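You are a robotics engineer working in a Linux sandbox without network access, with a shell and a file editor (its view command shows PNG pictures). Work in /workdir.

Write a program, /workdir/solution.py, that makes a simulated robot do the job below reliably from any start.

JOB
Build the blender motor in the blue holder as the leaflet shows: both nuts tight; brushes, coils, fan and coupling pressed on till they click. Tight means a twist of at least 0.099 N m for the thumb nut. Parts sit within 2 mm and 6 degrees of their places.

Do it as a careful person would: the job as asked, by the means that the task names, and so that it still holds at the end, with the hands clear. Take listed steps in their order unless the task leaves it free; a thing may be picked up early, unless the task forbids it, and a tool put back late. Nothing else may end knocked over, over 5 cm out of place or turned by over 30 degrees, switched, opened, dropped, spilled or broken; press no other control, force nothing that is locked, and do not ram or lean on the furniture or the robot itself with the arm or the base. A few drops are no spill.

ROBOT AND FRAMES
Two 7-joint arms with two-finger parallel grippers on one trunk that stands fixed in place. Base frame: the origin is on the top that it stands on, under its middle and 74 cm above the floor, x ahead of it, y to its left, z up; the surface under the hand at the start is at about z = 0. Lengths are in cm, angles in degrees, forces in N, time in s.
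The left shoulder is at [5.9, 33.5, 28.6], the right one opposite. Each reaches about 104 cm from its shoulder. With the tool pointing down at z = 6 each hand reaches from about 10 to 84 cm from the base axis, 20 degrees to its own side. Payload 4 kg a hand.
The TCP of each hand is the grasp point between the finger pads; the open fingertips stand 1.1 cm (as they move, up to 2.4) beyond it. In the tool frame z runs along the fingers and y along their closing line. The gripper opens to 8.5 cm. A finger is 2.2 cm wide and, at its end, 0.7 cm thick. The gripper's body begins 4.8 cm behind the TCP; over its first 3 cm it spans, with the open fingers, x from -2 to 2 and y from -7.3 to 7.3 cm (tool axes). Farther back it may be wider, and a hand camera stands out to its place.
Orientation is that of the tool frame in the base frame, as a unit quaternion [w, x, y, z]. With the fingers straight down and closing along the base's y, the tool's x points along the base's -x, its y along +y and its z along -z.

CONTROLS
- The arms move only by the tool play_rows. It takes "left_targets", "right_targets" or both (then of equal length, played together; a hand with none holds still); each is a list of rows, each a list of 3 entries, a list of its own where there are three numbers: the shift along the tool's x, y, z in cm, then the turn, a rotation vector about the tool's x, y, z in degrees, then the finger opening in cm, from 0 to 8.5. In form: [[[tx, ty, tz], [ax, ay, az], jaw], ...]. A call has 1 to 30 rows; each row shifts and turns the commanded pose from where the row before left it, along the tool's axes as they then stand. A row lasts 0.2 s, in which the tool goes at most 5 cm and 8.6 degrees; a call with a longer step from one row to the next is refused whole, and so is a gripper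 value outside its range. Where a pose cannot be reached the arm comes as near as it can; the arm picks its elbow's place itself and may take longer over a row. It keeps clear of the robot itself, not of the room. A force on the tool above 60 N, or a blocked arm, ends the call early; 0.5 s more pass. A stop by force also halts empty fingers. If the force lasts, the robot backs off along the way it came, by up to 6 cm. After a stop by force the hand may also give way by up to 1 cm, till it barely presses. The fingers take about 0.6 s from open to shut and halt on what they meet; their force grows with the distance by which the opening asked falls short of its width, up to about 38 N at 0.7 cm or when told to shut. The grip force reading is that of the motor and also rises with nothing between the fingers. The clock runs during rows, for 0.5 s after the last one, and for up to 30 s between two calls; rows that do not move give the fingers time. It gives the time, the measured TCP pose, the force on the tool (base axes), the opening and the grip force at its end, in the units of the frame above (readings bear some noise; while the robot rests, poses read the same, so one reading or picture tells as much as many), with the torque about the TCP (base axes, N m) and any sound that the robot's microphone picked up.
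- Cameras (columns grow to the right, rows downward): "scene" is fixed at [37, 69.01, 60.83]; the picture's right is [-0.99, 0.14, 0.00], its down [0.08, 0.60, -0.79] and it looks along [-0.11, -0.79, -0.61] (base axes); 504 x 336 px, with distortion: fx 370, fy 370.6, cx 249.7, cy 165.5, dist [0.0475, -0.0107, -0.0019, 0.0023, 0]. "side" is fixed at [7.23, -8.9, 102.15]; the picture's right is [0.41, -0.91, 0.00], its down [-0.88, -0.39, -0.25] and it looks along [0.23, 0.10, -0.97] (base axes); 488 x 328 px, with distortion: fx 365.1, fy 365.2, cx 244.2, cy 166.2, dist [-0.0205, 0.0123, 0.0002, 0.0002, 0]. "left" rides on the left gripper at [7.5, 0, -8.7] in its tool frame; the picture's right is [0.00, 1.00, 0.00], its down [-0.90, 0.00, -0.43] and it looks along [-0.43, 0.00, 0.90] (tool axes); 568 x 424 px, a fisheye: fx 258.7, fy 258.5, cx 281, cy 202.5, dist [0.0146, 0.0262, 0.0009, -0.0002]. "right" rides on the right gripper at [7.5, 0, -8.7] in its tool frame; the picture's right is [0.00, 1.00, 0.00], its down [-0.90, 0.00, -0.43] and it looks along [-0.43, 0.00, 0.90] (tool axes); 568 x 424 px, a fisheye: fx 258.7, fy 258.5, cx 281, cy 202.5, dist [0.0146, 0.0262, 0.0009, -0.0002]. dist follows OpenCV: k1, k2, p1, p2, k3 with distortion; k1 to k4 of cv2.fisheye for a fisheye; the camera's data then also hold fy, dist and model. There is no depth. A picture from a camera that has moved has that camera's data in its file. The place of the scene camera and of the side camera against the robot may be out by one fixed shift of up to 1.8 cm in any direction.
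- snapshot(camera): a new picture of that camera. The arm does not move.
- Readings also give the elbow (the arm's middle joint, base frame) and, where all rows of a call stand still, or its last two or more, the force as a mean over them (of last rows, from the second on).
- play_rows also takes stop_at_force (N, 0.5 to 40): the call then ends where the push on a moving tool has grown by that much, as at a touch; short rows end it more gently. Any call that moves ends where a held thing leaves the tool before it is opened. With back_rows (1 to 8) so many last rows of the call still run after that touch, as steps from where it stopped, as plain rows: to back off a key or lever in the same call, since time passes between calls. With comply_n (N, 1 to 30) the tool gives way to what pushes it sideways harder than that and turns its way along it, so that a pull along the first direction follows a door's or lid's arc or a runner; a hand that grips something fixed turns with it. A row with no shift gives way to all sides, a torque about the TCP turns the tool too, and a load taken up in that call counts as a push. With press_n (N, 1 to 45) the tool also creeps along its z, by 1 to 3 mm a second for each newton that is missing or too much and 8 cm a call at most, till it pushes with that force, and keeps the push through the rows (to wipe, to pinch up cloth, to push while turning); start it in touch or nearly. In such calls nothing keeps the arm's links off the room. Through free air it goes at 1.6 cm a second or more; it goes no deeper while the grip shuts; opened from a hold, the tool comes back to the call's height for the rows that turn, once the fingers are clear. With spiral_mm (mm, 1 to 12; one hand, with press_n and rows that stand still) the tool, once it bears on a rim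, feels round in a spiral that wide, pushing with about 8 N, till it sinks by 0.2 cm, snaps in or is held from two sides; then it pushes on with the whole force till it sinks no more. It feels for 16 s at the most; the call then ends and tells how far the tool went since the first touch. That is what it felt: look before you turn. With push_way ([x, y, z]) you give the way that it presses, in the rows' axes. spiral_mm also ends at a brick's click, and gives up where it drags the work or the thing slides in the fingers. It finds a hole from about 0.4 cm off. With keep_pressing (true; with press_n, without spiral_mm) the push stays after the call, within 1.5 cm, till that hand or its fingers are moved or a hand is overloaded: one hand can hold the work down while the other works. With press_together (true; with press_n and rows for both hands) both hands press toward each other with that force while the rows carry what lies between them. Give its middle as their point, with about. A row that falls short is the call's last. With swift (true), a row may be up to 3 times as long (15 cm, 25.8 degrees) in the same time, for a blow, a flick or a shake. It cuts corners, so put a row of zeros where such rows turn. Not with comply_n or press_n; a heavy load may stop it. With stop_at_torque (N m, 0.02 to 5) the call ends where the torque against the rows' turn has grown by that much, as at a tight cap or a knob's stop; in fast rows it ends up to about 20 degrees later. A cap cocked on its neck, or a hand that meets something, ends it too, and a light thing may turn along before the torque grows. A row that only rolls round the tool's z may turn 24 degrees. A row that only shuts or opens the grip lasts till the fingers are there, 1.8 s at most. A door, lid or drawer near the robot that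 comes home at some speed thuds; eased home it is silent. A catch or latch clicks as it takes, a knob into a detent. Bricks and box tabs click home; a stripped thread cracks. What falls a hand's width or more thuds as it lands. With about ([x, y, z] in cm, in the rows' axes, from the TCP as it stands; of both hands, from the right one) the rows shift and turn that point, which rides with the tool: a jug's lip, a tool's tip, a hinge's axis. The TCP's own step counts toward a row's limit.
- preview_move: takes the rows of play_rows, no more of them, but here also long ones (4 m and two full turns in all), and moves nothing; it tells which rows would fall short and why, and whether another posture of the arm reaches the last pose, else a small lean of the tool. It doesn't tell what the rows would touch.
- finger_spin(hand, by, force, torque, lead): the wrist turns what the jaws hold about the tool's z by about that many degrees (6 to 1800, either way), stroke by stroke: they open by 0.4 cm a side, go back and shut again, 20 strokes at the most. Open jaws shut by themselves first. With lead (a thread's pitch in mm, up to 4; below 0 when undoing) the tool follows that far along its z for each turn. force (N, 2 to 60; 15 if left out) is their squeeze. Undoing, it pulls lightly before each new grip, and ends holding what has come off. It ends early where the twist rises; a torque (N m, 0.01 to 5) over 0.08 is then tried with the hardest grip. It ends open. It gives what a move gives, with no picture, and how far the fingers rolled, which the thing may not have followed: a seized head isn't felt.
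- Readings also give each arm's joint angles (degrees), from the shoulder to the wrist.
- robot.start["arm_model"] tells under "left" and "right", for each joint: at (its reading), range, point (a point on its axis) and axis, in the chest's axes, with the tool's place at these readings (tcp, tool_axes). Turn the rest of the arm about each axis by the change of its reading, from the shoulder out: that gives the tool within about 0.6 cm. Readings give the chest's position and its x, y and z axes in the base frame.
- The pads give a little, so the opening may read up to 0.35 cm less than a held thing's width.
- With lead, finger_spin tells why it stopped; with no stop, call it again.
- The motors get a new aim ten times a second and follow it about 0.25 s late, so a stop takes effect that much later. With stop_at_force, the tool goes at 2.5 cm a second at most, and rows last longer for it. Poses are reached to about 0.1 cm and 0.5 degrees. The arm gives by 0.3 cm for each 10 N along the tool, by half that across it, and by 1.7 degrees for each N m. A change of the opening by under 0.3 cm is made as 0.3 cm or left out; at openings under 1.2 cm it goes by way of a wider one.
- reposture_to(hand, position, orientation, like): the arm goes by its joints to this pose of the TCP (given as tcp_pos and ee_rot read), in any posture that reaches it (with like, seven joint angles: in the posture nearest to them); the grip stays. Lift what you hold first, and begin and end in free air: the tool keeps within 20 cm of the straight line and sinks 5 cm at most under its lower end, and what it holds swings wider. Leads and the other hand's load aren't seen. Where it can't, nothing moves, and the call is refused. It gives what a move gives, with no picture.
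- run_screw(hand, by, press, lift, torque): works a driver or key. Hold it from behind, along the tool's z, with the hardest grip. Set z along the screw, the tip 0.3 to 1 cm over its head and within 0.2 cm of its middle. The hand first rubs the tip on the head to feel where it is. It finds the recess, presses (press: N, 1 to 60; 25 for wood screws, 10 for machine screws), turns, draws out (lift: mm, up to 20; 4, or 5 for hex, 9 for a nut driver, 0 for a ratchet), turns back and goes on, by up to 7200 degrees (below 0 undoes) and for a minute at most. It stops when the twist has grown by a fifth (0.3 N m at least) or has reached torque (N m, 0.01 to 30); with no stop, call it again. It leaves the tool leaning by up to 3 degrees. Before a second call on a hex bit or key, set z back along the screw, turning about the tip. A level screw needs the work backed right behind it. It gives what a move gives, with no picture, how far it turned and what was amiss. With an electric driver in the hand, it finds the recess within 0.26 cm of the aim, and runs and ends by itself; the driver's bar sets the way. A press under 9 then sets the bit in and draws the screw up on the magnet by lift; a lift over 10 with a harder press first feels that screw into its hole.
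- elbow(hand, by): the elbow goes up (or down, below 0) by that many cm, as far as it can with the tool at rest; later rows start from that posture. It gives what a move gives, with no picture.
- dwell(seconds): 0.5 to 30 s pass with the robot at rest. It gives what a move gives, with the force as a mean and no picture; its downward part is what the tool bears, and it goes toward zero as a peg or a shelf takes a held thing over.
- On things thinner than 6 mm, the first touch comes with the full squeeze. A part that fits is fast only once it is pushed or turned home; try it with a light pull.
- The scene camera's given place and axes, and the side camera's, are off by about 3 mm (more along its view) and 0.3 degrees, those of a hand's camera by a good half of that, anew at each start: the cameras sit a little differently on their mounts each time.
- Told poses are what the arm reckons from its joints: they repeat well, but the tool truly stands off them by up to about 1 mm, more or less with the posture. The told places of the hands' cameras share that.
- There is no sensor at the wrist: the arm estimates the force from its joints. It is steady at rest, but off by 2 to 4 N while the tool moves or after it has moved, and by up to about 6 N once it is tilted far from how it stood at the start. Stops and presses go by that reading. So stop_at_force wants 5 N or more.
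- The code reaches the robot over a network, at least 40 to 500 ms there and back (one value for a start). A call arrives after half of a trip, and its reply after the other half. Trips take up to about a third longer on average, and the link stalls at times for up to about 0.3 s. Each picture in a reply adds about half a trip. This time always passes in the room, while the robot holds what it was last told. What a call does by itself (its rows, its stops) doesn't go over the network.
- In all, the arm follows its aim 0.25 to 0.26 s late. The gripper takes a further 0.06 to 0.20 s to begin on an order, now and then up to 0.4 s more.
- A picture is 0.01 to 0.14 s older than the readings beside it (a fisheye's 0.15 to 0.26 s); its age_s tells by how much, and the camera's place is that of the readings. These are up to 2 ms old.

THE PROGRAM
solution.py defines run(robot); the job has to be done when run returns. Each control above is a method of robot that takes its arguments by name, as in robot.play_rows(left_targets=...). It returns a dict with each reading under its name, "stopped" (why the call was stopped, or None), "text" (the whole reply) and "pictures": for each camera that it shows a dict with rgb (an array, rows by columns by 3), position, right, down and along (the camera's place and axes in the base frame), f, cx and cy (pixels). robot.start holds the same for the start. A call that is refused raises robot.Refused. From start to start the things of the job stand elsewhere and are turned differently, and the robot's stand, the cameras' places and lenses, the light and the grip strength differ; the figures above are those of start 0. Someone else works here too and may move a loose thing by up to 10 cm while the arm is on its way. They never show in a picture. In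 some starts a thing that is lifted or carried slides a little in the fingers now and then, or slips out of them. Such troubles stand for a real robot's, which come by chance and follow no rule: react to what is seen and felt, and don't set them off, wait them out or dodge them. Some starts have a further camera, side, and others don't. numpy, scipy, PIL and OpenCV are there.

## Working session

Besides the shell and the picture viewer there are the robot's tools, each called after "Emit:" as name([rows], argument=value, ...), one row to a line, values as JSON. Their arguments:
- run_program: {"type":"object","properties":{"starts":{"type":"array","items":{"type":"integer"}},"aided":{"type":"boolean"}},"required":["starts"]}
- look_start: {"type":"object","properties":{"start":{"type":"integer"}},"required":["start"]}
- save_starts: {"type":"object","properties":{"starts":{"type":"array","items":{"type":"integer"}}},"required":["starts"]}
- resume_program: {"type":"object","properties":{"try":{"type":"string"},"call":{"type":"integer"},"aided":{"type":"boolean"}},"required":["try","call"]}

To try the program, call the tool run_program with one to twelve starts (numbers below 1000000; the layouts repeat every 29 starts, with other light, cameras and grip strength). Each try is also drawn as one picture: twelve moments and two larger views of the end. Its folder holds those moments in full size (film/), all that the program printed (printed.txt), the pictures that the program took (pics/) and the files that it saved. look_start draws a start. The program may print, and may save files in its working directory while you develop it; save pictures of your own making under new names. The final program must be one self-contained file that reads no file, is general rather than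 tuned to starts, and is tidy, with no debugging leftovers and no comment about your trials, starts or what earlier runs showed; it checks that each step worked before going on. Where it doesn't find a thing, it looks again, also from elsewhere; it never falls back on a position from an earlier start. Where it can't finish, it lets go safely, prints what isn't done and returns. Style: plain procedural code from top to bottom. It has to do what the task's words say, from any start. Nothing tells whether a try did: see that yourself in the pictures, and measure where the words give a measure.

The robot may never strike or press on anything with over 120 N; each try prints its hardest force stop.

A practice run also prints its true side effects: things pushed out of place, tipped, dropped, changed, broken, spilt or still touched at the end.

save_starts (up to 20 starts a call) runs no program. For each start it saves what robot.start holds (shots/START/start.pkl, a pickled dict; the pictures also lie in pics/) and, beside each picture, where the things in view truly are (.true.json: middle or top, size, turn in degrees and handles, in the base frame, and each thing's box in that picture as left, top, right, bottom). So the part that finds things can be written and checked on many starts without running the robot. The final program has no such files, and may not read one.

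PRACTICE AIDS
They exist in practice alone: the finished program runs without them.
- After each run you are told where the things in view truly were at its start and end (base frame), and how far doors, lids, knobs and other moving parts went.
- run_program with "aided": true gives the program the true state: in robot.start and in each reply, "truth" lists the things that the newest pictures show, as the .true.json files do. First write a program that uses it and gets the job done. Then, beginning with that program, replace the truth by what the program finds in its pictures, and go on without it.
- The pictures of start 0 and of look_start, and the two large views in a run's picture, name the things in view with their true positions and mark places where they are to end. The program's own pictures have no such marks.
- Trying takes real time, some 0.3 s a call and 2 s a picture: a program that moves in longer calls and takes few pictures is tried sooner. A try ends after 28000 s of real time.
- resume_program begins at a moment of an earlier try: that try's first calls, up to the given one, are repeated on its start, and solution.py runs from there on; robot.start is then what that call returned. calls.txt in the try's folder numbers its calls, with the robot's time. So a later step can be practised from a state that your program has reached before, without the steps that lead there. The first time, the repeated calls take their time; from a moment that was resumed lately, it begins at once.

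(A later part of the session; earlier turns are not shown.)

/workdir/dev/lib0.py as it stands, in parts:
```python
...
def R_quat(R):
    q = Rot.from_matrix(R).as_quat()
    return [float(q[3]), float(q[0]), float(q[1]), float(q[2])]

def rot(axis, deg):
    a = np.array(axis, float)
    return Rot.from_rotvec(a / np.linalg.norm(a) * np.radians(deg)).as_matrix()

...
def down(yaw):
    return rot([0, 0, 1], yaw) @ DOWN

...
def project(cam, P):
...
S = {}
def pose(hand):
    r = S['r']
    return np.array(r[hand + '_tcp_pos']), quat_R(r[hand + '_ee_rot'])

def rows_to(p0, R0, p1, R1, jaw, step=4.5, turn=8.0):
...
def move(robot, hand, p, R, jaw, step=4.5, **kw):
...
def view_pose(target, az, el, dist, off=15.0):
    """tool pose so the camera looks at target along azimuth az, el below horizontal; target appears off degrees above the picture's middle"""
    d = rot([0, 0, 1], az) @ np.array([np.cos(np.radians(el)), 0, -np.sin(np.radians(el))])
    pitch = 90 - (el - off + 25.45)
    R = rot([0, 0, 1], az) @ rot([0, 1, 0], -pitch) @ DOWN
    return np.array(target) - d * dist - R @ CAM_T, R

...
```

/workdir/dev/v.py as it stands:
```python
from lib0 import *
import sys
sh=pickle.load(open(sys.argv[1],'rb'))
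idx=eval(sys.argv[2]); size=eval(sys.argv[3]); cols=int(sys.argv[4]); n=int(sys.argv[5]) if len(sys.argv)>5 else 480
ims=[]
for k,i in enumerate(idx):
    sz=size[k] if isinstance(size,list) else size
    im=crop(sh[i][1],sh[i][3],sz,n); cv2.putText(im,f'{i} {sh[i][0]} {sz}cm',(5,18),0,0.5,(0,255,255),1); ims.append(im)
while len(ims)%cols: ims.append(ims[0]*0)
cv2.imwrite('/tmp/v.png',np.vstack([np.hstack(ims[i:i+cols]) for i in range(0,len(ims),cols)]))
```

View /tmp/v.png

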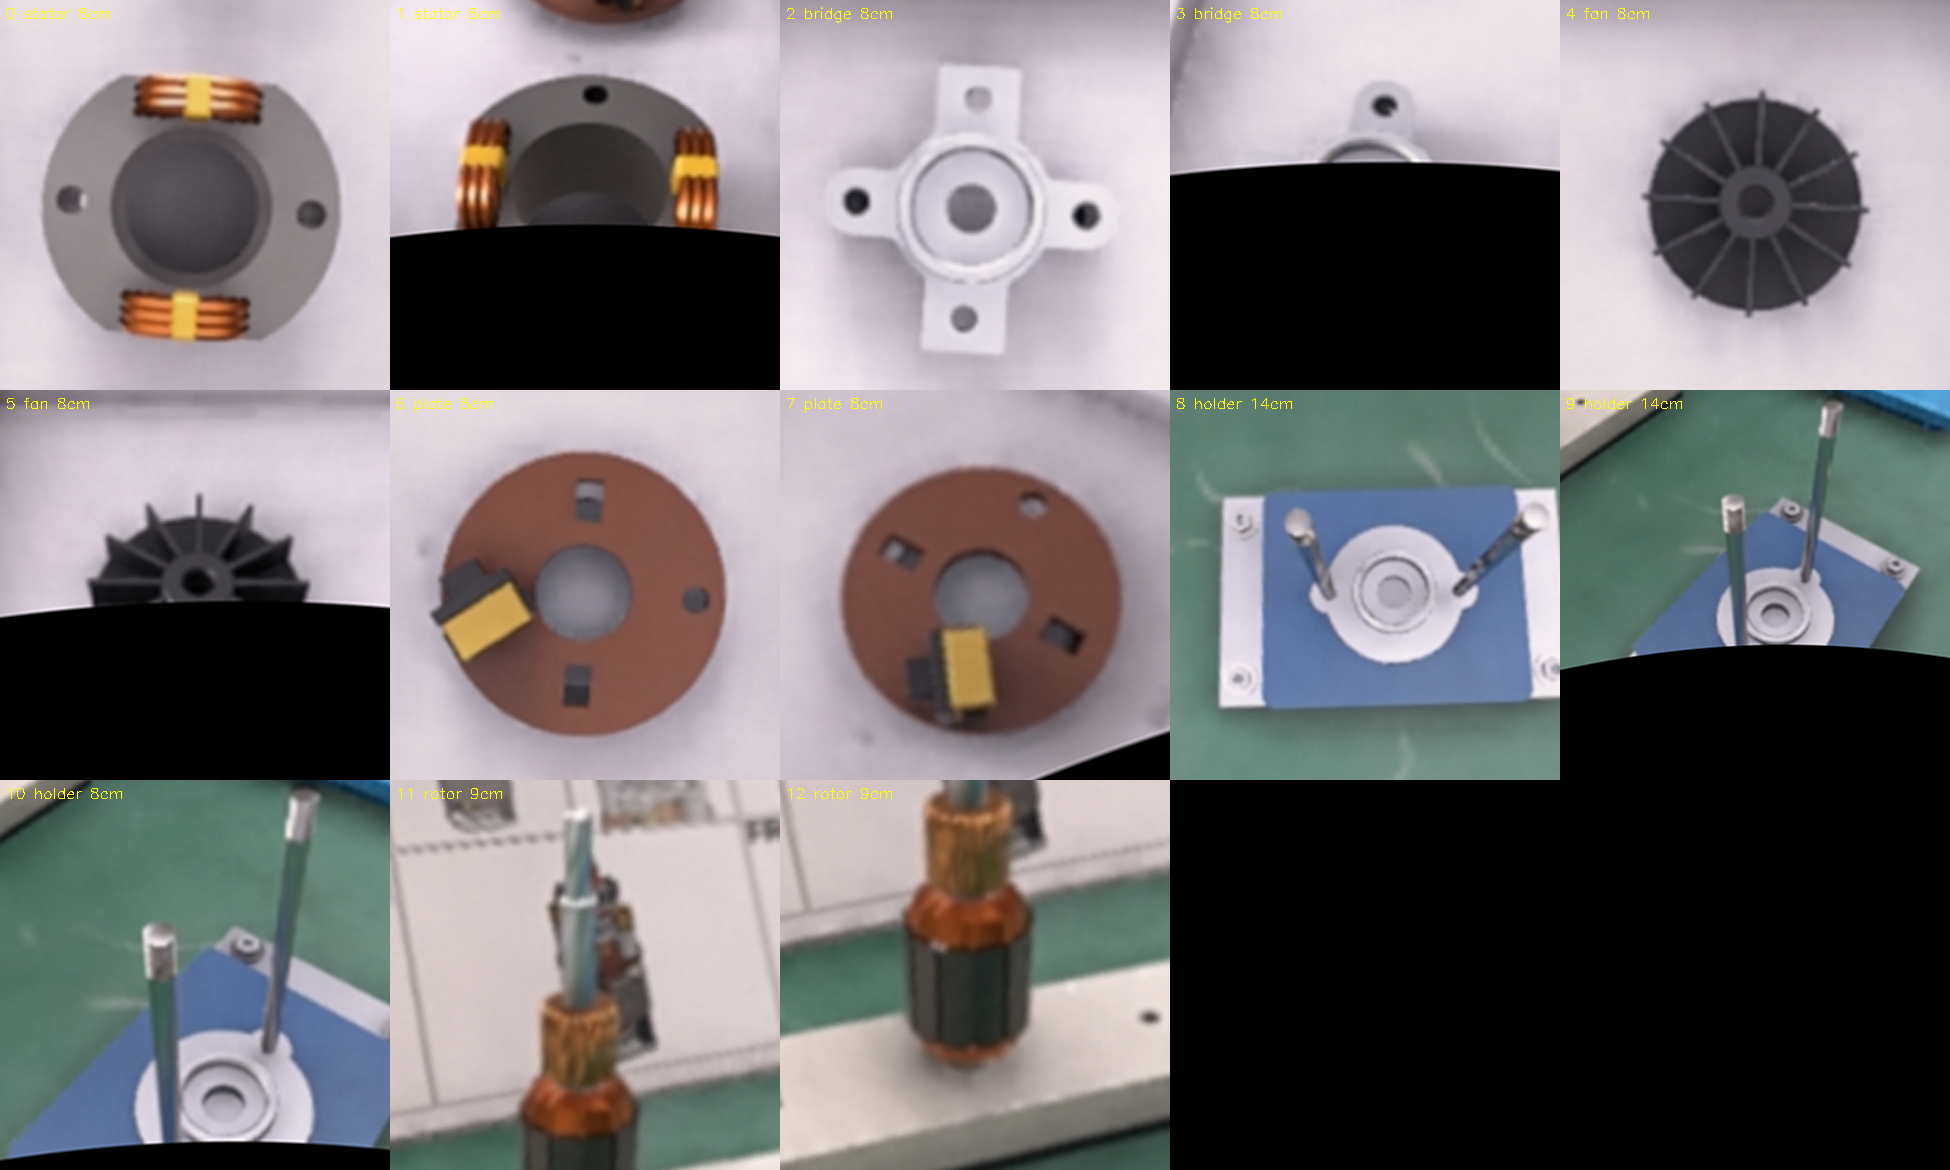

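```bash
cd /workdir/dev; python3 v.py ../runs/005_start26/shots.pkl "[13,15,16,17,18,19]" "[4,6,6,4,4,10]" 6 320; grep -v "^{" ../runs/005_start26/printed.txt | cut -c1-150 | sed -n 2,42p
```

```text
move left [33.05 27.3  30.09] err [-0.08  0.05  0.04] [-0.2  0.1 -0. ] [-9.5, -3.2, -19.6, 110.6, -1.2, 72.0, 170.3] t 4.4 []
move left [33.05 27.3   7.87] err [ 0.07 -0.01 -0.02] [ 0.2  0.1 -0.1] [-0.5, 22.4, -15.6, 135.5, 15.8, 23.2, 151.5] t 6.1 []
move left [33.12 27.29 17.  ] err [-0.08  0.03 -0.04] [-0.  -0.3 -0. ] [-9.2, 8.3, -23.5, 127.8, 5.4, 43.9, 162.1] t 7.5 []
move left [25.7  23.47 17.  ] err [ 0.14 -0.03  0.04] [-0.   0.4  0.2] [-51.0, 115.8, -152.5, 141.7, 55.0, 97.3, 175.4] t 11.8 []
stopped stopped in row 2 (left hand): the arm was blocked (upper arm on something outside); the commanded pose is now the measured one
move left [25.7  23.47  9.49] err [0.11 0.21 5.74] [ 0.5 -0.3  0. ] [-47.8, 120.3, -156.7, 142.9, 55.6, 103.0, 174.5] t 13.8 []
move left [25.81 23.68 17.  ] err [ 0.01 -0.03  0.03] [ 0.1  0.  -0.2] [-50.1, 115.6, -154.0, 141.9, 54.5, 98.6, 174.9] t 14.9 []
move left [42.51 26.7  17.  ] err [-0.03  0.06 -0.02] [-0.1  0.1  0.2] [-36.1, 70.8, -107.2, 111.4, 66.1, 97.9, 99.8] t 18.1 []
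move left [42.51 26.7   8.87] err [ 0.03 -0.05 -0.05] [-0.1  0.1 -0.2] [-35.4, 78.5, -99.4, 117.4, 76.0, 92.8, 96.9] t 19.2 []
move left [42.54 26.65 17.  ] err [-0.04  0.04  0.08] [-0.1 -0.3 -0. ] [-36.2, 70.7, -107.3, 111.7, 66.2, 97.6, 100.1] t 20.4 []
move left [35.2  22.87 17.  ] err [ 0.21  0.04 -0.03] [1.3 1.5 3.2] [-31.2, 121.1, -165.4, 129.4, 67.7, 117.4, 175.3] t 24.0 []
move left [35.2  22.87  8.49] err [ 0.1  -0.02  8.28] [1.4 1.6 3.2] [-31.2, 121.3, -165.2, 129.7, 67.8, 117.4, 175.2] t 24.8 []
move left [41.85 16.8  17.  ] err [ 0.   -0.04 -0.02] [ 0.1 -0.  -0.1] [-20.1, 70.3, -104.7, 107.4, 67.3, 97.5, 88.7] t 28.3 []
move left [41.85 16.8   5.87] err [-0.06  0.02 -0.02] [ 0.  -0.1 -0.2] [-19.7, 80.7, -94.8, 114.8, 80.3, 90.5, 84.6] t 29.7 []
move left [41.79 16.82 17.  ] err [0.05 0.04 0.13] [-0.1 -0.1 -0. ] [-20.4, 70.1, -104.9, 107.6, 67.2, 97.3, 89.0] t 31.2 []
move left [34.5  12.97 17.  ] err [ 0.05 -0.07 -0.03] [-0.2  0.1  0.1] [-35.6, 111.9, -135.8, 133.7, 78.3, 88.0, 175.7] t 34.4 []
stopped stopped in row 3 (left hand): the arm was blocked (upper arm on something outside); the commanded pose is now the measured one
move left [34.5  12.97  7.49] err [0.8  0.94 7.71] [ 1.  -1.6  1.2] [-26.7, 120.3, -149.4, 135.0, 81.3, 104.1, 174.4] t 36.5 []
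move left [35.3  13.91 17.  ] err [ 0.   -0.03 -0.02] [ 0.1 -0.   0.1] [-28.9, 115.7, -146.8, 134.1, 79.3, 100.0, 173.1] t 37.6 []
move left [32.35 17.4  17.  ] err [-0.02  0.02  0.01] [-0.  -0.   0.1] [-18.8, 68.6, -111.4, 122.2, 61.1, 95.5, 71.1] t 40.9 []
move left [32.35 17.4   6.37] err [-0.07 -0.02 -0.06] [ 0.  -0.  -0.1] [-16.3, 80.0, -98.8, 130.3, 77.2, 90.4, 65.3] t 42.1 []
move left [32.28 17.38 17.  ] err [0.   0.   0.04] [-0.1 -0.2 -0. ] [-18.7, 68.9, -111.8, 122.3, 61.3, 95.8, 70.9] t 43.8 []
move left [25.   13.57 17.  ] err [3.68 1.84 0.02] [18.4 18.7 40.1] [-30.7, 74.9, -127.4, 145.1, 73.4, 80.6, 102.1] t 46.2 []
move left [25.   13.57  7.99] err [3.69 1.84 8.99] [18.4 18.7 39.6] [-38.9, 65.7, -118.9, 144.8, 73.6, 65.3, 109.1] t 47.4 []
move left [24.33 -4.   17.  ] err [-0.07 -0.07 -0.1 ] [ 0.3 -0.1 -0. ] [19.2, 49.0, -78.3, 102.9, 50.3, 73.0, 68.5] t 49.7 []
move left [24.33 -4.   10.95] err [0.03 0.06 0.03] [-0.1  0.  -0.1] [20.9, 53.1, -72.7, 107.8, 56.4, 65.4, 64.7] t 50.7 []
move left [24.36 -3.94 17.  ] err [0.09 0.   0.13] [-0.3  0.   0. ] [18.1, 48.9, -79.1, 103.3, 50.3, 72.6, 69.0] t 52.0 []
move left [21.35 -5.99 17.  ] err [ 0.32  0.05 -0.05] [3.1 4.7 5.8] [26.7, 50.3, -85.9, 144.7, 110.8, 76.9, 51.8] t 55.0 []
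move left [21.35 -5.99 11.78] err [ 0.33 -0.07  5.1 ] [3.  4.6 6. ] [27.1, 51.4, -86.3, 144.6, 110.8, 78.2, 52.0] t 55.9 []
move left [21.36 -6.   17.  ] err [ 0.32 -0.01 -0.17] [19.6 15.2  4.9] [27.1, 51.6, -86.1, 145.3, 111.8, 78.5, 51.7] t 56.9 []
move left [21.36 -6.   14.07] err [ 0.28 -0.18  2.75] [19.5 15.1  5. ] [27.3, 51.6, -86.0, 145.0, 111.8, 78.5, 51.7] t 57.8 []
move left [37.18 -6.18 17.  ] err [-14.99  -0.13  -0.08] [16.1 10.5 15. ] [26.8, 51.7, -85.5, 144.9, 112.7, 78.5, 52.4] t 58.8 []
move left [37.18 -6.18 15.45] err [-14.52  -0.24   1.46] [16.1 10.4 14.4] [25.1, 52.8, -86.4, 144.7, 113.3, 78.4, 54.4] t 59.7 []
move left [36.91 -5.45 17.  ] err [-13.61  -1.05   0.02] [11.2  7.8 14.2] [23.2, 53.2, -86.4, 144.8, 114.9, 77.6, 55.8] t 60.8 []
move left [36.91 -5.45 12.06] err [-13.19  -1.14   4.82] [10.7  7.6 13.7] [22.3, 53.9, -86.0, 145.1, 116.6, 77.4, 56.3] t 61.6 []
move left [23.72 -6.59 28.88] err [-0.02 -0.05  0.09] [ 0.3 -0.  -0. ] [4.2, 42.5, -110.4, 132.2, 91.3, 69.5, 80.9] t 63.2 []
move left [35 35 32] err [ 0.17 -0.08 -0.11] [ 0.  -0.1 -0.2] [-60.8, 50.5, -120.0, 104.8, 43.2, 102.1, 120.0] t 66.6 []
move right [ 37.36 -25.3   32.01] err [-0.11 -0.1  -0.06] [-0.2  0.2 -0.1] [120.4, -27.6, 77.5, 103.7, 27.5, 83.4, 132.2] t 69.2 []
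move right [ 37.36 -25.3    5.37] err [ 0.16  0.11 -0.  ] [ 0.1 -0.   0.3] [150.0, -44.0, 121.2, 130.5, 62.9, 41.9, 105.2] t 71.8 []
move right [ 37.52 -25.19  17.  ] err [-0.02  0.    0.03] [ 0.  -0.2 -0.1] [134.5, -33.8, 98.7, 122.4, 40.7, 58.4, 122.3] t 73.2 []
move right [ 32.9  -20.28  17.  ] err [ 1.97 -2.02  0.07] [ -9.4  16.8 -23.8] [115.5, -50.7, 69.7, 145.1, 71.2, 47.2, 122.5] t 75.6 []
```

View /tmp/v.png

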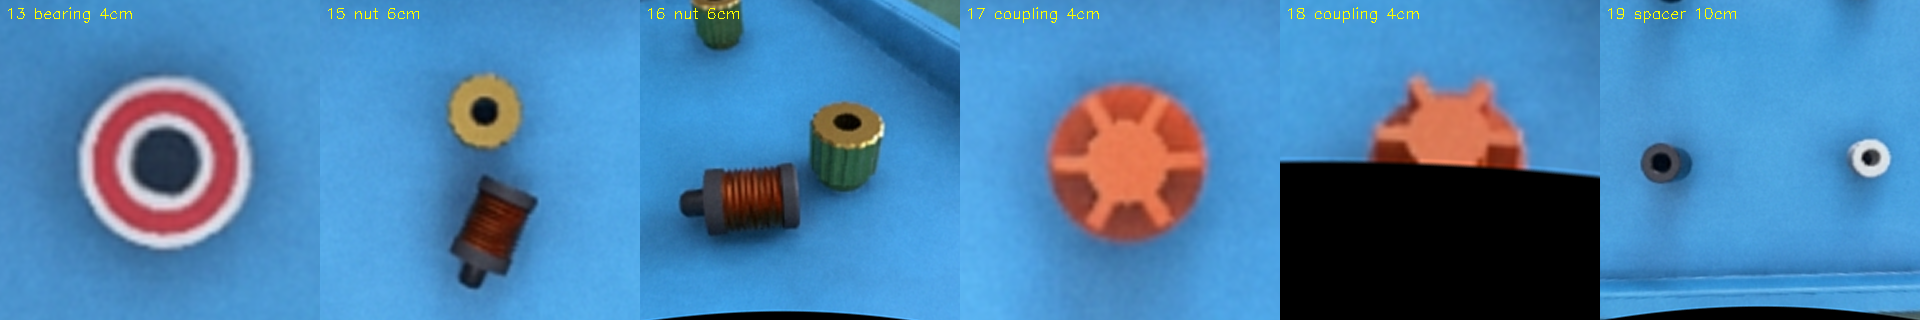

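```bash
cd /workdir/dev; python3 - <<'E'
from lib0 import *
np.set_printoptions(precision=3,suppress=True,linewidth=150)
for s in (0,26,7):
  st=pickle.load(open(f'../shots/{s}/start.pkl','rb'))
  for h in ('left','right'):
    m=st['arm_model'][h]
    P=np.array(m['point']+[m['tcp']],float);A=np.array(m['axis'],float);T=np.array(m['tool_axes']).T
    for i in range(7):
        R=rot(A[i],-m['at'][i]); P[i+1:]=(P[i+1:]-P[i])@R.T+P[i]; A[i+1:]=A[i+1:]@R.T; T=R@T
    if s==0: print(h,np.hstack([P[:7],A]),P[7],T,sep='\n')
    else: print(h,P[7],T.ravel())
ims=[]
for s,c in [(7,'side'),(12,'side'),(4,'side'),(16,'side'),(3,'side'),(23,'side'),(11,'scene'),(17,'scene'),(20,'scene'),(10,'scene'),(1,'scene'),(24,'scene')]:
    st=pickle.load(open(f'../shots/{s}/start.pkl','rb')); cam=st['pictures'][c]
    im=cv2.resize(cam['rgb'][:,:,::-1],None,fx=1,fy=1).copy()
    for P,col in [([[0,0,z] for z in range(0,101,10)],(0,0,255)),([[x,0,10] for x in range(-10,11,5)],(0,255,255))]:
        for u in project(cam,np.array(P,float)): cv2.circle(im,(int(u[0]),int(u[1])),2,col,-1)
    ims.append(cv2.resize(im,(488,328)))
cv2.imwrite('/tmp/a.png',np.vstack([np.hstack(ims[i:i+4]) for i in (0,4,8)]))
E
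```

```text
left
[[  6.     33.    -12.83    0.      0.     -1.   ]
 [  5.996  33.539   0.     -0.      1.      0.   ]
 [  6.002  34.175  21.045   0.      0.      1.   ]
 [  5.998  33.532  42.08   -0.      1.      0.   ]
 [  5.999  32.896  62.931   0.     -0.      1.   ]
 [  6.001  32.875  73.516   0.      1.      0.   ]
 [  6.004  32.855  90.266   0.     -0.      1.   ]]
[  6.014  32.849 104.466]
[[-1. -0.  0.]
 [ 0. -1. -0.]
 [ 0. -0.  1.]]
right
[[  6.    -33.    -12.83    0.      0.      1.   ]
 [  5.995 -33.54   -0.      0.      1.      0.   ]
 [  5.998 -34.177  21.043  -0.      0.     -1.   ]
 [  6.001 -33.537  42.081   0.      1.      0.   ]
 [  5.998 -32.906  62.923  -0.      0.     -1.   ]
 [  5.997 -32.882  73.515   0.      1.      0.   ]
 [  5.998 -32.866  90.265  -0.      0.     -1.   ]]
[  6.    -32.868 104.465]
[[-1. -0.  0.]
 [ 0. -1. -0.]
 [ 0. -0.  1.]]
left [  5.993  32.871 104.46 ] [-1. -0.  0.  0. -1. -0.  0. -0.  1.]
right [  6.011 -32.854 104.459] [-1.  0.  0. -0. -1.  0.  0.  0.  1.]
left [  5.986  32.885 104.462] [-1. -0. -0.  0. -1.  0. -0.  0.  1.]
right [  6.003 -32.862 104.469] [-1.  0. -0. -0. -1.  0. -0.  0.  1.]
```

View /tmp/a.png

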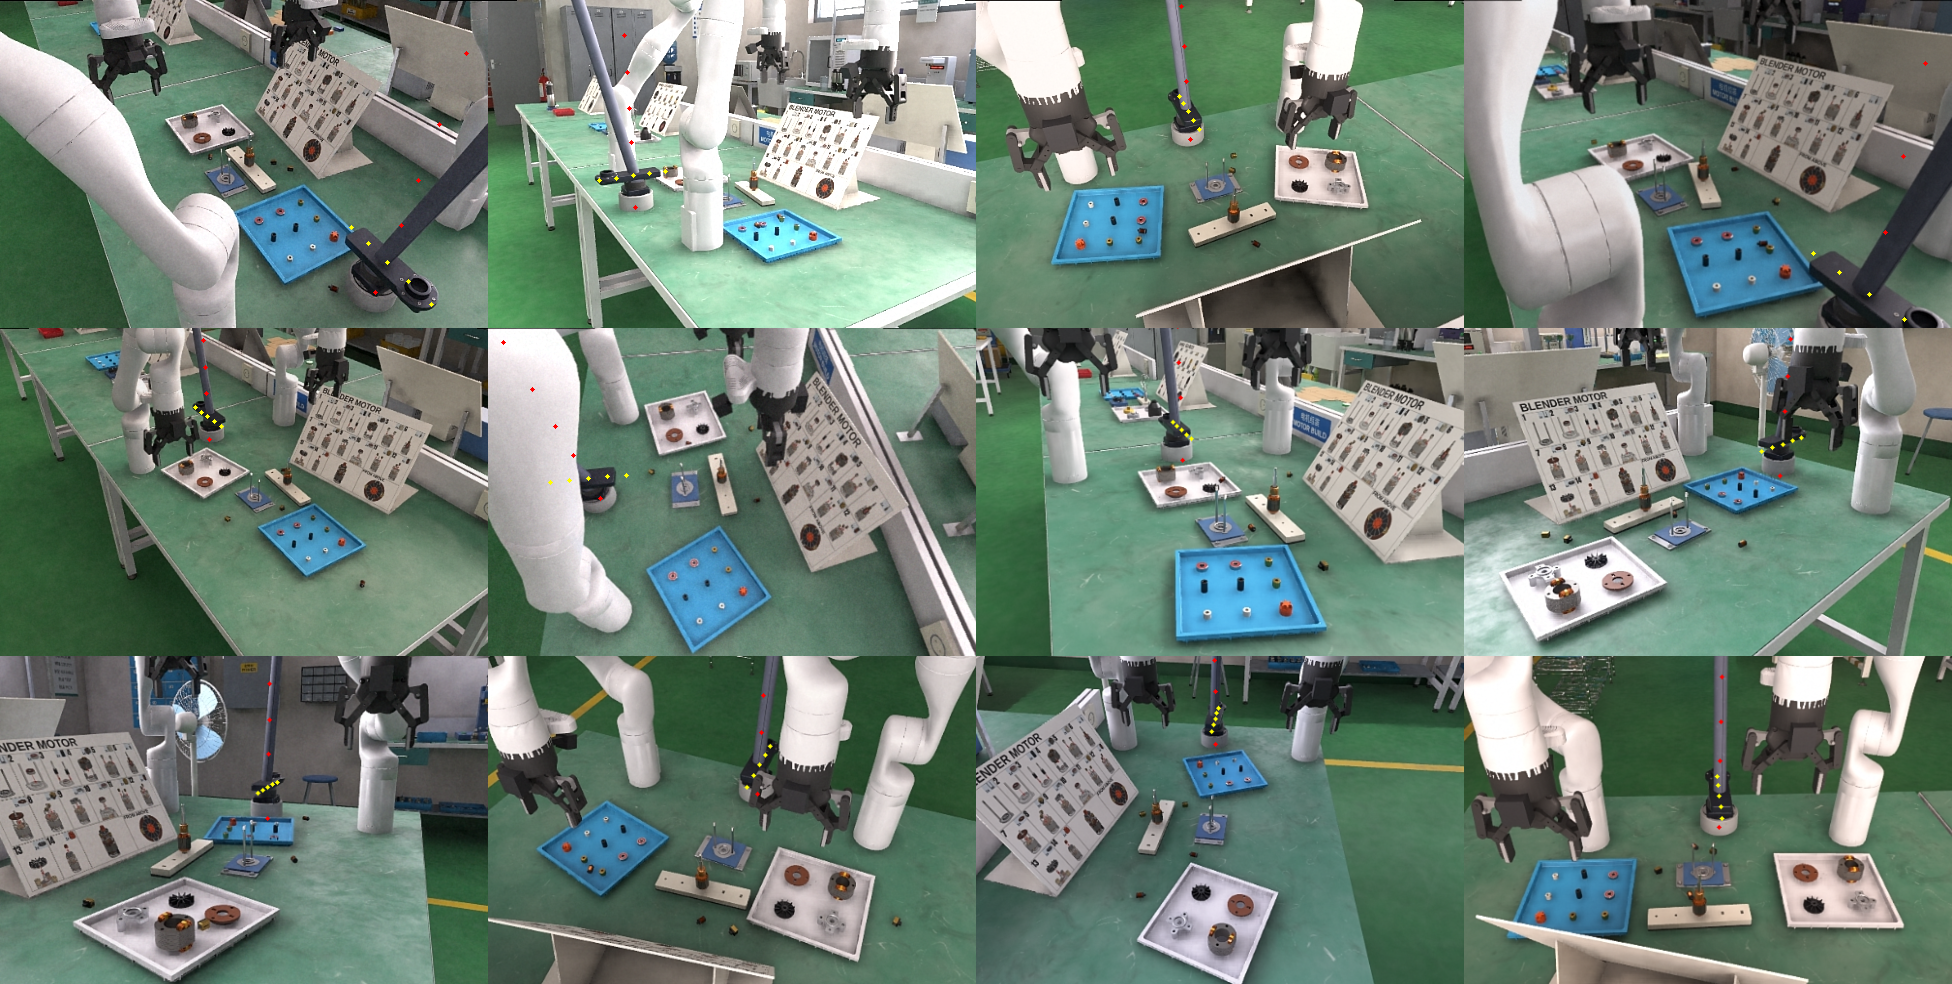

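```bash
cd /workdir/dev; cat > kin0.py <<'E'
L1, L2, L3 = 42.08, 31.44, 30.95
LIM = np.array([[-175, 175], [-126, 126], [-175, 175], [2, 145], [-175, 175], [-117, 117], [-175, 175]], float)
SIGN = {'left': np.array([-1, 1, 1, 1, 1, 1, 1.]), 'right': np.array([1, 1, -1, 1, -1, 1, -1.])}
SHOULDER = {'left': np.array([6, 33, 28.57]), 'right': np.array([6, -33, 28.57])}
FLIP = np.diag([-1., -1., 1.])
def wrap(a): return (a + 180) % 360 - 180
def zyz(M):
    return np.degrees(np.stack([np.arctan2(M[:, 1, 2], M[:, 0, 2]), np.arccos(np.clip(M[:, 2, 2], -1, 1)), np.arctan2(M[:, 2, 1], -M[:, 2, 0])], 1))
def postures(hand, p, R, swivel=np.arange(-80, 81, 8.) + 1):
    s = SHOULDER[hand]; w = p - L3 * R[:, 2]; D = np.linalg.norm(w - s)
    if not 24 < D < L1 + L2 - 0.3: return np.zeros((0, 7)), np.zeros(0)
    d = (w - s) / D; a = (D * D + L1 * L1 - L2 * L2) / (2 * D)
    u = np.array([0, 0, 1.]) - d[2] * d; u /= np.linalg.norm(u)
    t = np.radians(swivel)[:, None]
    e = a * d + np.sqrt(L1 * L1 - a * a) * (np.cos(t) * u + np.sin(t) * np.cross(d, u))
    e1 = e / L1; e2 = (w - s - e) / L2
    n = np.cross(e1, e2); n /= np.linalg.norm(n, axis=1, keepdims=True)
    up = zyz(np.stack([np.cross(n, e1), n, e1], 2))
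    wr = zyz(np.stack([np.cross(n, e2), n, e2], 1) @ R @ FLIP)
    q4 = np.degrees(np.arccos((e1 * e2).sum(1)))[:, None]
    other = lambda q: q * [1, -1, 1] + [180, 0, 180]
    q = np.vstack([np.hstack([x, q4, y]) for x in (up, other(up)) for y in (wr, other(wr))])
    return wrap(q * SIGN[hand]), np.tile(swivel, 4)
def best(hand, p, R):
    q, sw = postures(hand, np.array(p, float), R)
    if not len(q): return None
    m = np.minimum(q - LIM[:, 0], LIM[:, 1] - q)
    c = (np.maximum(0, 30 - m) ** 2).sum(1) + 1e6 * (m.min(1) < 1) + 0.3 * sw ** 2 + 0.02 * (q[:, [0, 2, 4]] ** 2).sum(1)
    i = c.argmin()
    return q[i] if c[i] < 1e6 else None
def repose(robot, hand, p, R):
    q = best(hand, p, R)
    t0 = S['r']['clock']
    if q is None:
        print('no posture', p); return False
    try:
        S['r'] = robot.reposture_to(hand=hand, position=[float(x) for x in p], orientation=R_quat(R), like=q.tolist())
    except robot.Refused as e:
        print('refused', e); return False
    p2, R2 = pose(hand)
    print('repose', hand, np.round(p, 1), 'err', np.round(p2 - p, 2), np.round(np.degrees(Rot.from_matrix(R2 @ R.T).as_rotvec()), 1), np.round(q), np.round(S['r'][hand + '_joint angles']), 'dt', round(S['r']['clock'] - t0, 1), S['r']['stopped'])
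    return True
E
cat > ex3.py <<'E'
def run(robot):
    S['r'] = robot.start
    shots = []
    def snap(h, tag, P):
        r = robot.snapshot(camera=h)
        shots.append((tag, r['pictures'][h], pose(h), np.array(P), pose('left'), S['r']['left_gripper_width']))
    for h in ('left', 'right'):
        p, R = pose(h); move(robot, h, [p[0], p[1], 42], R, 8.5)
    repose(robot, 'right', [40, -20, 40], down(0))
    print(S['r']['text'])
    repose(robot, 'left', [50, 30, 25], down(60))
    L = 'left'
    rng = np.random.default_rng(0)
    for d in [0.02, 0.05, 0.1, 0.3, 1.0]:
        out = []
        for k in range(6):
            p0, R0 = pose(L)
            v = np.array([[1, 0, 0], [1, 0, 0], [0, 1, 0], [-1, 0, 0], [0, 0, -1], [0, 0, -1]][k]) * d
            S['r'] = robot.play_rows(left_targets=rows_to(p0, R0, p0 + v, R0, 8.5))
            p1, R1 = pose(L)
            out.append(str(np.round(p1 - p0 - v, 2)) + str(np.round(np.degrees(Rot.from_matrix(R1 @ R0.T).as_rotvec()), 1)))
        print(d, *out)
    for k in range(4):
        S['r'] = robot.play_rows(left_targets=[[[0, 0, 0], [0, 0, 0], 8.5]] * 2); print('still', S['r']['left_tcp_pos'], S['r']['left_ee_rot'], S['r']['left_ft_force'])
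    S['r'] = robot.dwell(seconds=1); print('dwell', S['r']['left_tcp_pos'], S['r']['left_ee_rot'], S['r']['left_ft_force'])
    for k in range(6):
        move(robot, L, [50, 28, 22], down(60), 8.5)
    # gripper pictures
    repose(robot, 'left', [52, 22, 22], down(0))
    p, R = view_pose([52, 22, 27], 90, 5, 26, 15)
    repose(robot, 'right', p, R)
    snap('right', 'side', [52, 22, 32])
    move(robot, L, [52, 22, 22], down(0), 0); S['r'] = robot.dwell(seconds=1)
    snap('right', 'side', [52, 22, 32])
    move(robot, L, [52, 22, 22], down(90), 0)
    for w in (0, 1.2, 2.2, 4.8, 8.5):
        move(robot, L, [52, 22, 22], down(90), w); S['r'] = robot.dwell(seconds=1)
        print(w, S['r']['left_gripper_width'], S['r']['left_finger_force'])
        snap('right', 'front', [52, 22, 27]); snap('left', 'own', [52, 22, 22])
    pickle.dump(shots, open('shots.pkl', 'wb'))
E
cat lib0.py kin0.py ex3.py > ../solution.py
```

```text
(no output)
```

Emit:
run_program(starts=[19])

```text
start 19: the program ran to its end; ended at 84 s after 72 calls; force stops 0; side effects: none; picture: runs/006_start19/film.png
truly, at the start (base frame, cm): wound stator middle [84.2, 12.8, 2.5], turned -179.0 degrees; wound rotor middle [55.1, -2.6, 6.7], turned 173.0 degrees; brush plate middle [74.2, 12.6, 1.3], turned -179.0 degrees; bridge bracket middle [84.5, 3.3, 1.6], turned -179.0 degrees; shaft bearing middle [37.0, 10.2, 0.8], turned 180.0 degrees; long spacer middle [30.5, 10.2, 1.4], turned -180.0 degrees; short spacer middle [24.0, 10.2, 0.9], turned -180.0 degrees; shaft bearing middle [37.0, 4.0, 0.8], turned 180.0 degrees; long spacer middle [30.5, 4.0, 1.4], turned -180.0 degrees; short spacer middle [24.0, 4.0, 0.9], turned -180.0 degrees; thumb nut middle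 [37.0, -2.2, 1.1], turned -180.0 degrees; carbon brush middle [63.3, 13.4, 0.6], turned 1.0 degrees; choke coil middle [20.0, -8.9, 0.6], turned 9.0 degrees; thumb nut middle [30.5, -2.2, 1.1], turned -180.0 degrees; carbon brush middle [40.5, 22.2, 0.6], turned 58.0 degrees; choke coil middle [50.6, 18.5, 0.6], turned -50.0 degrees
truly, at the end (base frame, cm): wound stator middle [84.2, 12.8, 2.5], turned -179.0 degrees; wound rotor middle [55.1, -2.6, 6.7], turned 173.0 degrees; brush plate middle [74.2, 12.6, 1.3], turned -179.0 degrees; bridge bracket middle [84.5, 3.3, 1.6], turned -179.0 degrees; shaft bearing middle [37.0, 10.2, 0.8], turned 180.0 degrees; long spacer middle [30.5, 10.2, 1.4], turned -180.0 degrees; short spacer middle [24.0, 10.2, 0.9], turned -180.0 degrees; shaft bearing middle [37.0, 4.0, 0.8], turned 180.0 degrees; long spacer middle [30.5, 4.0, 1.4], turned -180.0 degrees; short spacer middle [24.0, 4.0, 0.9], turned -180.0 degrees; thumb nut middle [37.0, -2.2, 1.1], turned -180.0 degrees; carbon brush middle [63.3, 13.4, 0.6], turned 1.0 degrees; choke coil middle [20.0, -8.9, 0.6], turned 9.0 degrees; thumb nut middle [30.5, -2.2, 1.1], turned -180.0 degrees; carbon brush middle [40.5, 22.2, 0.6], turned 58.0 degrees; choke coil middle [50.6, 18.5, 0.6], turned -50.0 degrees
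[0. 0. 0.] [ 0.03  0.01 -0.03][0. 0. 0.] [0.01 0.02 0.01][0. 0. 0.] [-0.01 -0.04 -0.04][0. 0. 0.] [-0.04 -0.04  0.03][0. 0. 0.]
1.0 [-0.01  0.01 -0.01][0. 0. 0.] [0.04 0.03 0.07][0. 0. 0.] [-0.04 -0.01 -0.06][0. 0. 0.] [ 0.02 -0.01 -0.03][0. 0. 0.] [ 0.08 -0.03  0.07][0. 0. 0.] [-0.14  0.03  0.02][0. 0. 0.]
still [51.42, 31.47, 22.06] [-0.001, -0.501, 0.866, 0.0] [2.3, 1.2, 0.4]
still [51.42, 31.47, 22.07] [-0.001, -0.501, 0.866, 0.0] [2.3, 1.4, 0.5]
still [51.42, 31.47, 22.07] [-0.001, -0.501, 0.866, 0.0] [2.3, 1.4, 0.5]
still [51.42, 31.47, 22.07] [-0.001, -0.501, 0.866, 0.0] [2.4, 1.3, 0.5]
dwell [51.42, 31.47, 22.07] [-0.001, -0.501, 0.866, 0.0] [2.4, 1.5, 0.5]
move left [50 28 22] err [0.08 0.02 0.04] [0.1 0.1 0.1] [5.8, 23.0, -0.7, 94.1, 0.4, 62.9, 113.2] t 41.0 []
move left [50 28 22] err [-0.01 -0.08 -0.02] [-0.1  0.1 -0.4] [5.7, 23.0, -0.9, 94.3, 0.4, 62.8, 113.6] t 41.9 []
move left [50 28 22] err [ 0.02  0.03 -0.03] [ 0.4 -0.2  0.3] [6.0, 22.8, -0.7, 94.6, 0.7, 62.4, 112.8] t 42.7 []
move left [50 28 22] err [-0.04  0.03 -0.04] [-0.5 -0.1  0.2] [5.3, 22.7, -0.9, 94.8, 0.0, 62.3, 113.7] t 43.6 []
move left [50 28 22] err [-0.01 -0.02  0.  ] [-0.1  0.1 -0.4] [5.6, 23.0, -1.0, 94.2, 0.4, 62.9, 113.7] t 44.6 []
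move left [50 28 22] err [-0.04 -0.01 -0.01] [ 0.4 -0.2  0.1] [6.0, 22.7, -0.8, 94.6, 0.7, 62.5, 112.8] t 45.5 []
repose left [52 22 22] err [-0.02 -0.06 -0.04] [0.2 0.1 0. ] [ -5.  29. -29.  88.  15.  67. 154.] [ -5.  30. -29.  88.  15.  67. 153.] dt 2.9 None
repose right [52.   6.5 34.2] err [-0.02  0.01  0.02] [ 0.  -0.3  0. ] [ 11.  34.  -2.  98. -85.  70. -50.] [  9.  34.  -4.  98. -85.  69. -50.] dt 11.0 None
move left [52 22 22] err [0.01 0.06 0.04] [-0.2 -0.2  0.1] [-5.7, 29.6, -29.2, 87.8, 15.1, 66.3, 153.5] t 61.0 []
move left [52 22 22] err [0.03 0.05 0.02] [ 0.   0.2 -0.3] [7.6, 27.1, -8.5, 87.9, 4.2, 65.5, 73.4] t 66.0 []
move left [52 22 22] err [ 0.02 -0.02 -0.01] [ 0.3 -0.2  0. ] [8.0, 26.9, -8.3, 88.2, 4.6, 65.1, 72.6] t 66.9 []
0 0.0 33.3
move left [52 22 22] err [ 0.01 -0.02 -0.03] [0.  0.2 0. ] [7.7, 27.1, -8.5, 87.9, 4.2, 65.5, 73.0] t 70.5 []
1.2 1.2 0.0
move left [52 22 22] err [ 0.   -0.02 -0.03] [0.  0.2 0. ] [7.7, 27.1, -8.5, 87.9, 4.2, 65.5, 73.0] t 74.1 []
2.2 2.2 0.1
move left [52 22 22] err [-0.06  0.04  0.07] [-0.4 -0.1  0. ] [7.3, 26.7, -8.6, 88.5, 3.9, 64.9, 73.3] t 77.7 []
4.8 4.8 0.0
move left [52 22 22] err [ 0.01 -0.01  0.07] [-0.1 -0.2  0. ] [7.6, 26.7, -8.5, 88.5, 4.2, 64.8, 73.0] t 81.3 []
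8.5 8.48 0.0
```

```bash
cd /workdir/dev; head -32 ../runs/006_start19/printed.txt | cut -c1-400 | grep -v "^left_\|^chest"; python3 - <<'E'
from lib0 import *
sh=pickle.load(open('../runs/006_start19/shots.pkl','rb'))
def plane(i,ax,z0=-30,z1=4,w=13,s=28):
    cam=sh[i][1];p,R=sh[i][4]
    a=np.arange(-w,w,1/s);z=np.arange(z0,z1,1/s)
    P=p+a[None,:,None]*R[:,ax]+z[:,None,None]*R[:,2]
    uv=project(cam,P).astype(np.float32)
    im=cv2.remap(cam['rgb'],uv[...,0],uv[...,1],cv2.INTER_CUBIC)[:,:,::-1].copy()
    im=(255*(im/255.)**0.6).astype(np.uint8)
    for k in range(-12,13,2): cv2.putText(im,str(k),(int((k+w)*s)-5,im.shape[0]-5),0,0.4,(0,255,255)); im[::4,int((k+w)*s)]=(0,255,255)
    for k in range(z0,z1,2): cv2.putText(im,str(k),(2,int((k-z0)*s)+4),0,0.4,(0,255,255)); im[int((k-z0)*s),::4]=(0,255,255)
    return im
cv2.imwrite('/tmp/a.png',np.hstack([plane(1,0),plane(4,1,w=9),plane(10,1,w=9)]))
cv2.imwrite('/tmp/b.png',np.hstack([sh[i][1]['rgb'][:,:,::-1] for i in (3,5,9)]))
E
```

```text
move left [47.35 26.63 42.  ] err [-0.02 -0.01  0.03] [-0.1 -0.1  0. ] [-28.5, 24.2, -62.8, 67.4, 21.7, 100.0, 152.0] t 1.4 []
move right [ 43.11 -16.29  42.  ] err [-0.07 -0.04  0.02] [ 0.1 -0.1 -0.1] [-6.1, 17.3, -44.4, 70.1, 12.1, 97.0, 144.5] t 2.7 []
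repose right [ 40 -20  40] err [ 0.02 -0.05 -0.02] [ 0.1 -0.2 -0.1] [-14.   9. -42.  82.   6.  91. 152.] [-15.  10. -44.  81.   7.  91. 152.] dt 1.4 None
clock: 4.1
right_tcp_pos: [40.02, -20.05, 39.98]
right_ee_rot: [0.002, 0.001, 1.0, 0.001]
right_ft_force: [1.0, -2.6, -0.7]
right_ft_torque: [0.34, 0.19, 0.14]
right_gripper_width: 8.52
right_finger_force: 0.1
right_joint angles: [-15.2, 10.1, -44.0, 81.3, 7.0, 91.2, 151.7]
right_elbow: [12.5, -35.5, 70.08]
repose left [50 30 25] err [ 0.01  0.01 -0.05] [-0.1  0.1  0.3] [  6.  21.   2.  91.  -1.  68. 117.] [  4.  21.   1.  91.  -0.  68. 116.] dt 3.7 None
0.02 [-0.06 -0.01  0.01][-0.  -0.  -0.2] [-0.02  0.    0.  ][0. 0. 0.] [0.07 0.04 0.  ][0. 0. 0.] [-0.01 -0.04  0.02][0. 0. 0.] [0.   0.   0.01][0. 0. 0.] [0.   0.   0.02][0. 0. 0.]
0.05 [-0.05  0.    0.  ][0. 0. 0.] [0.04 0.07 0.01][0. 0. 0.] [-0.01 -0.06 -0.01][0. 0. 0.] [0.05 0.   0.01][0. 0. 0.] [ 0.02  0.   -0.06][0. 0. 0.] [0.01 0.   0.05][0. 0. 0.]
0.1 [-0.1  0.   0. ][0. 0. 0.] [ 0.02 -0.01  0.  ][0. 0. 0.] [ 0.08 -0.05  0.  ][0. 0. 0.] [-0.07  0.01 -0.06][0. 0. 0.] [ 0.02 -0.01  0.02][0. 0. 0.] [-0.01  0.02 -0.03][0. 0. 0.]
0.3 [-0.01 -0.02  0.04][0. 0. 0.] [0.02 0.08 0.03][0. 0. 0.] [ 0.03  0.01 -0.03][0. 0. 0.] [0.01 0.02 0.01][0. 0. 0.] [-0.01 -0.04 -0.04][0. 0. 0.] [-0.04 -0.04  0.03][0. 0. 0.]
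1.0 [-0.01  0.01 -0.01][0. 0. 0.] [0.04 0.03 0.07][0. 0. 0.] [-0.04 -0.01 -0.06][0. 0. 0.] [ 0.02 -0.01 -0.03][0. 0. 0.] [ 0.08 -0.03  0.07][0. 0. 0.] [-0.14  0.03  0.02][0. 0. 0.]
still [51.42, 31.47, 22.06] [-0.001, -0.501, 0.866, 0.0] [2.3, 1.2, 0.4]
still [51.42, 31.47, 22.07] [-0.001, -0.501, 0.866, 0.0] [2.3, 1.4, 0.5]
still [51.42, 31.47, 22.07] [-0.001, -0.501, 0.866, 0.0] [2.3, 1.4, 0.5]
still [51.42, 31.47, 22.07] [-0.001, -0.501, 0.866, 0.0] [2.4, 1.3, 0.5]Traceback (most recent call last):
  File "<stdin>", line 13, in <module>
  File "<stdin>", line 10, in plane
IndexError: index 532 is out of bounds for axis 1 with size 504
```

View /tmp/a.png

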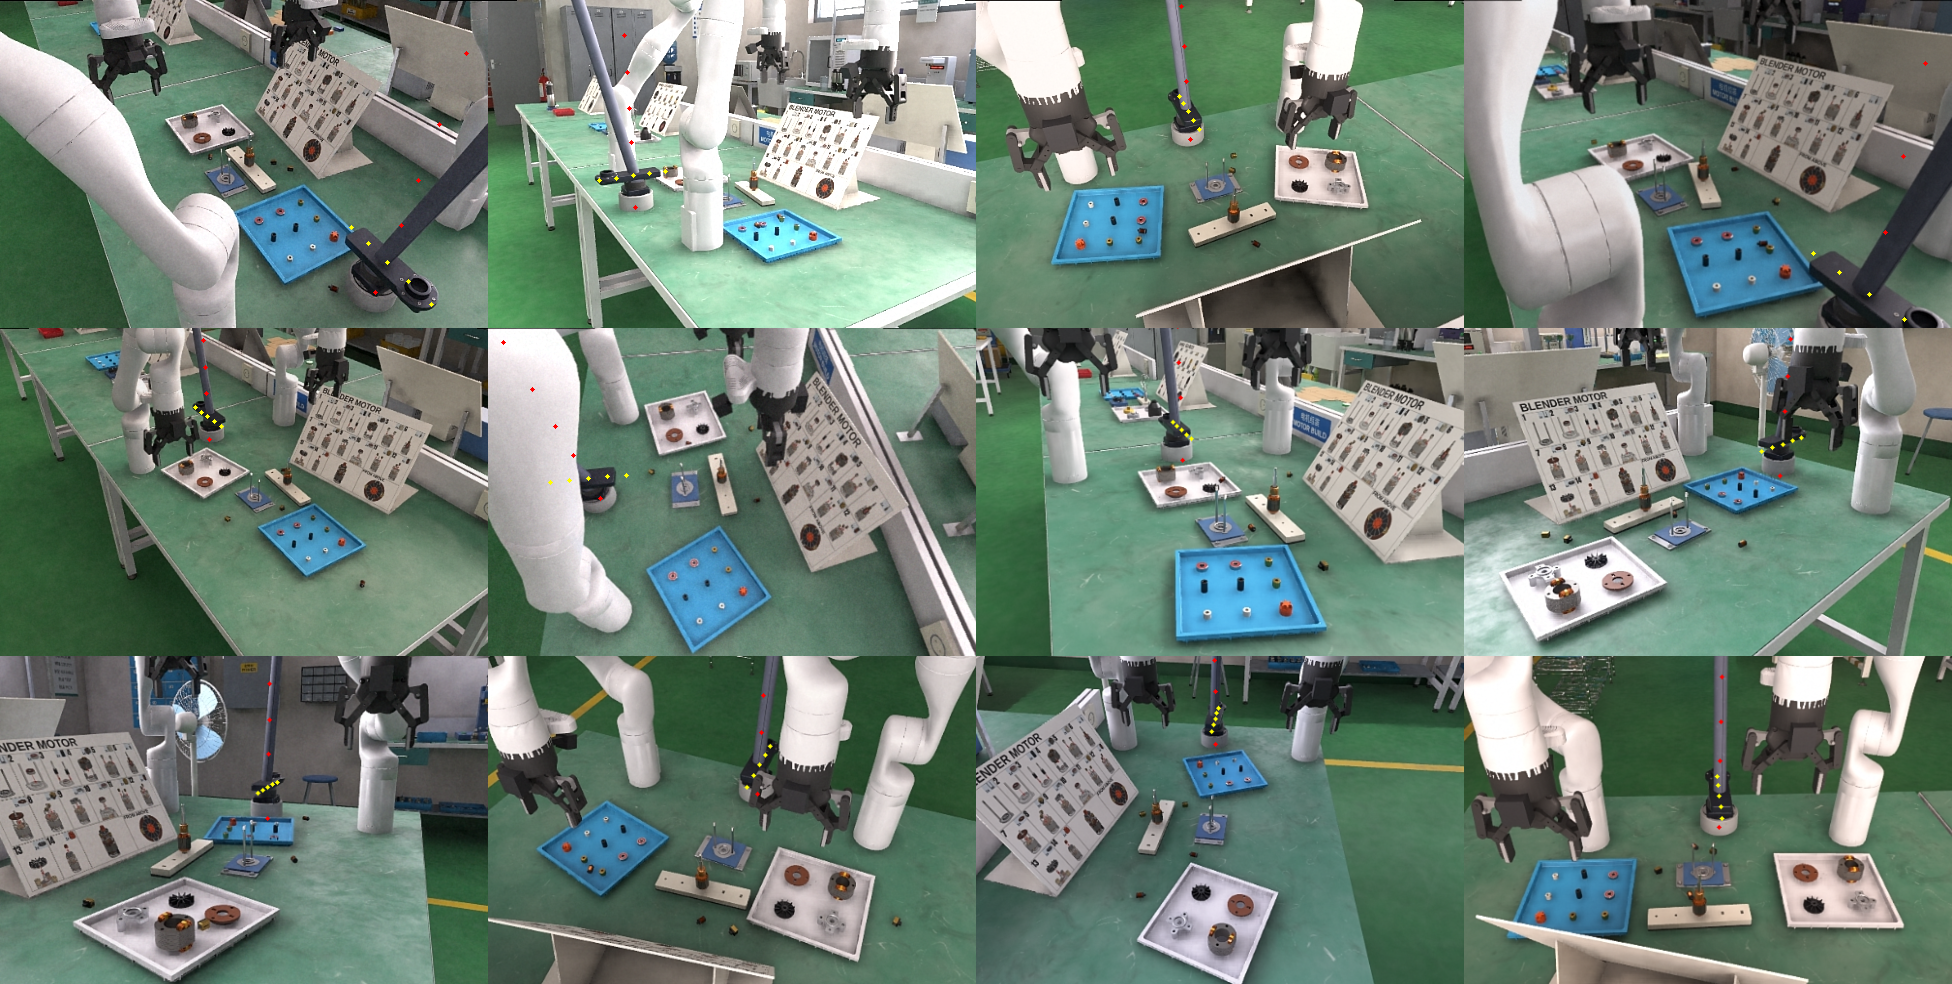

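View /tmp/b.png

```text
The path /tmp/b.png does not exist. Please provide a valid path.
```

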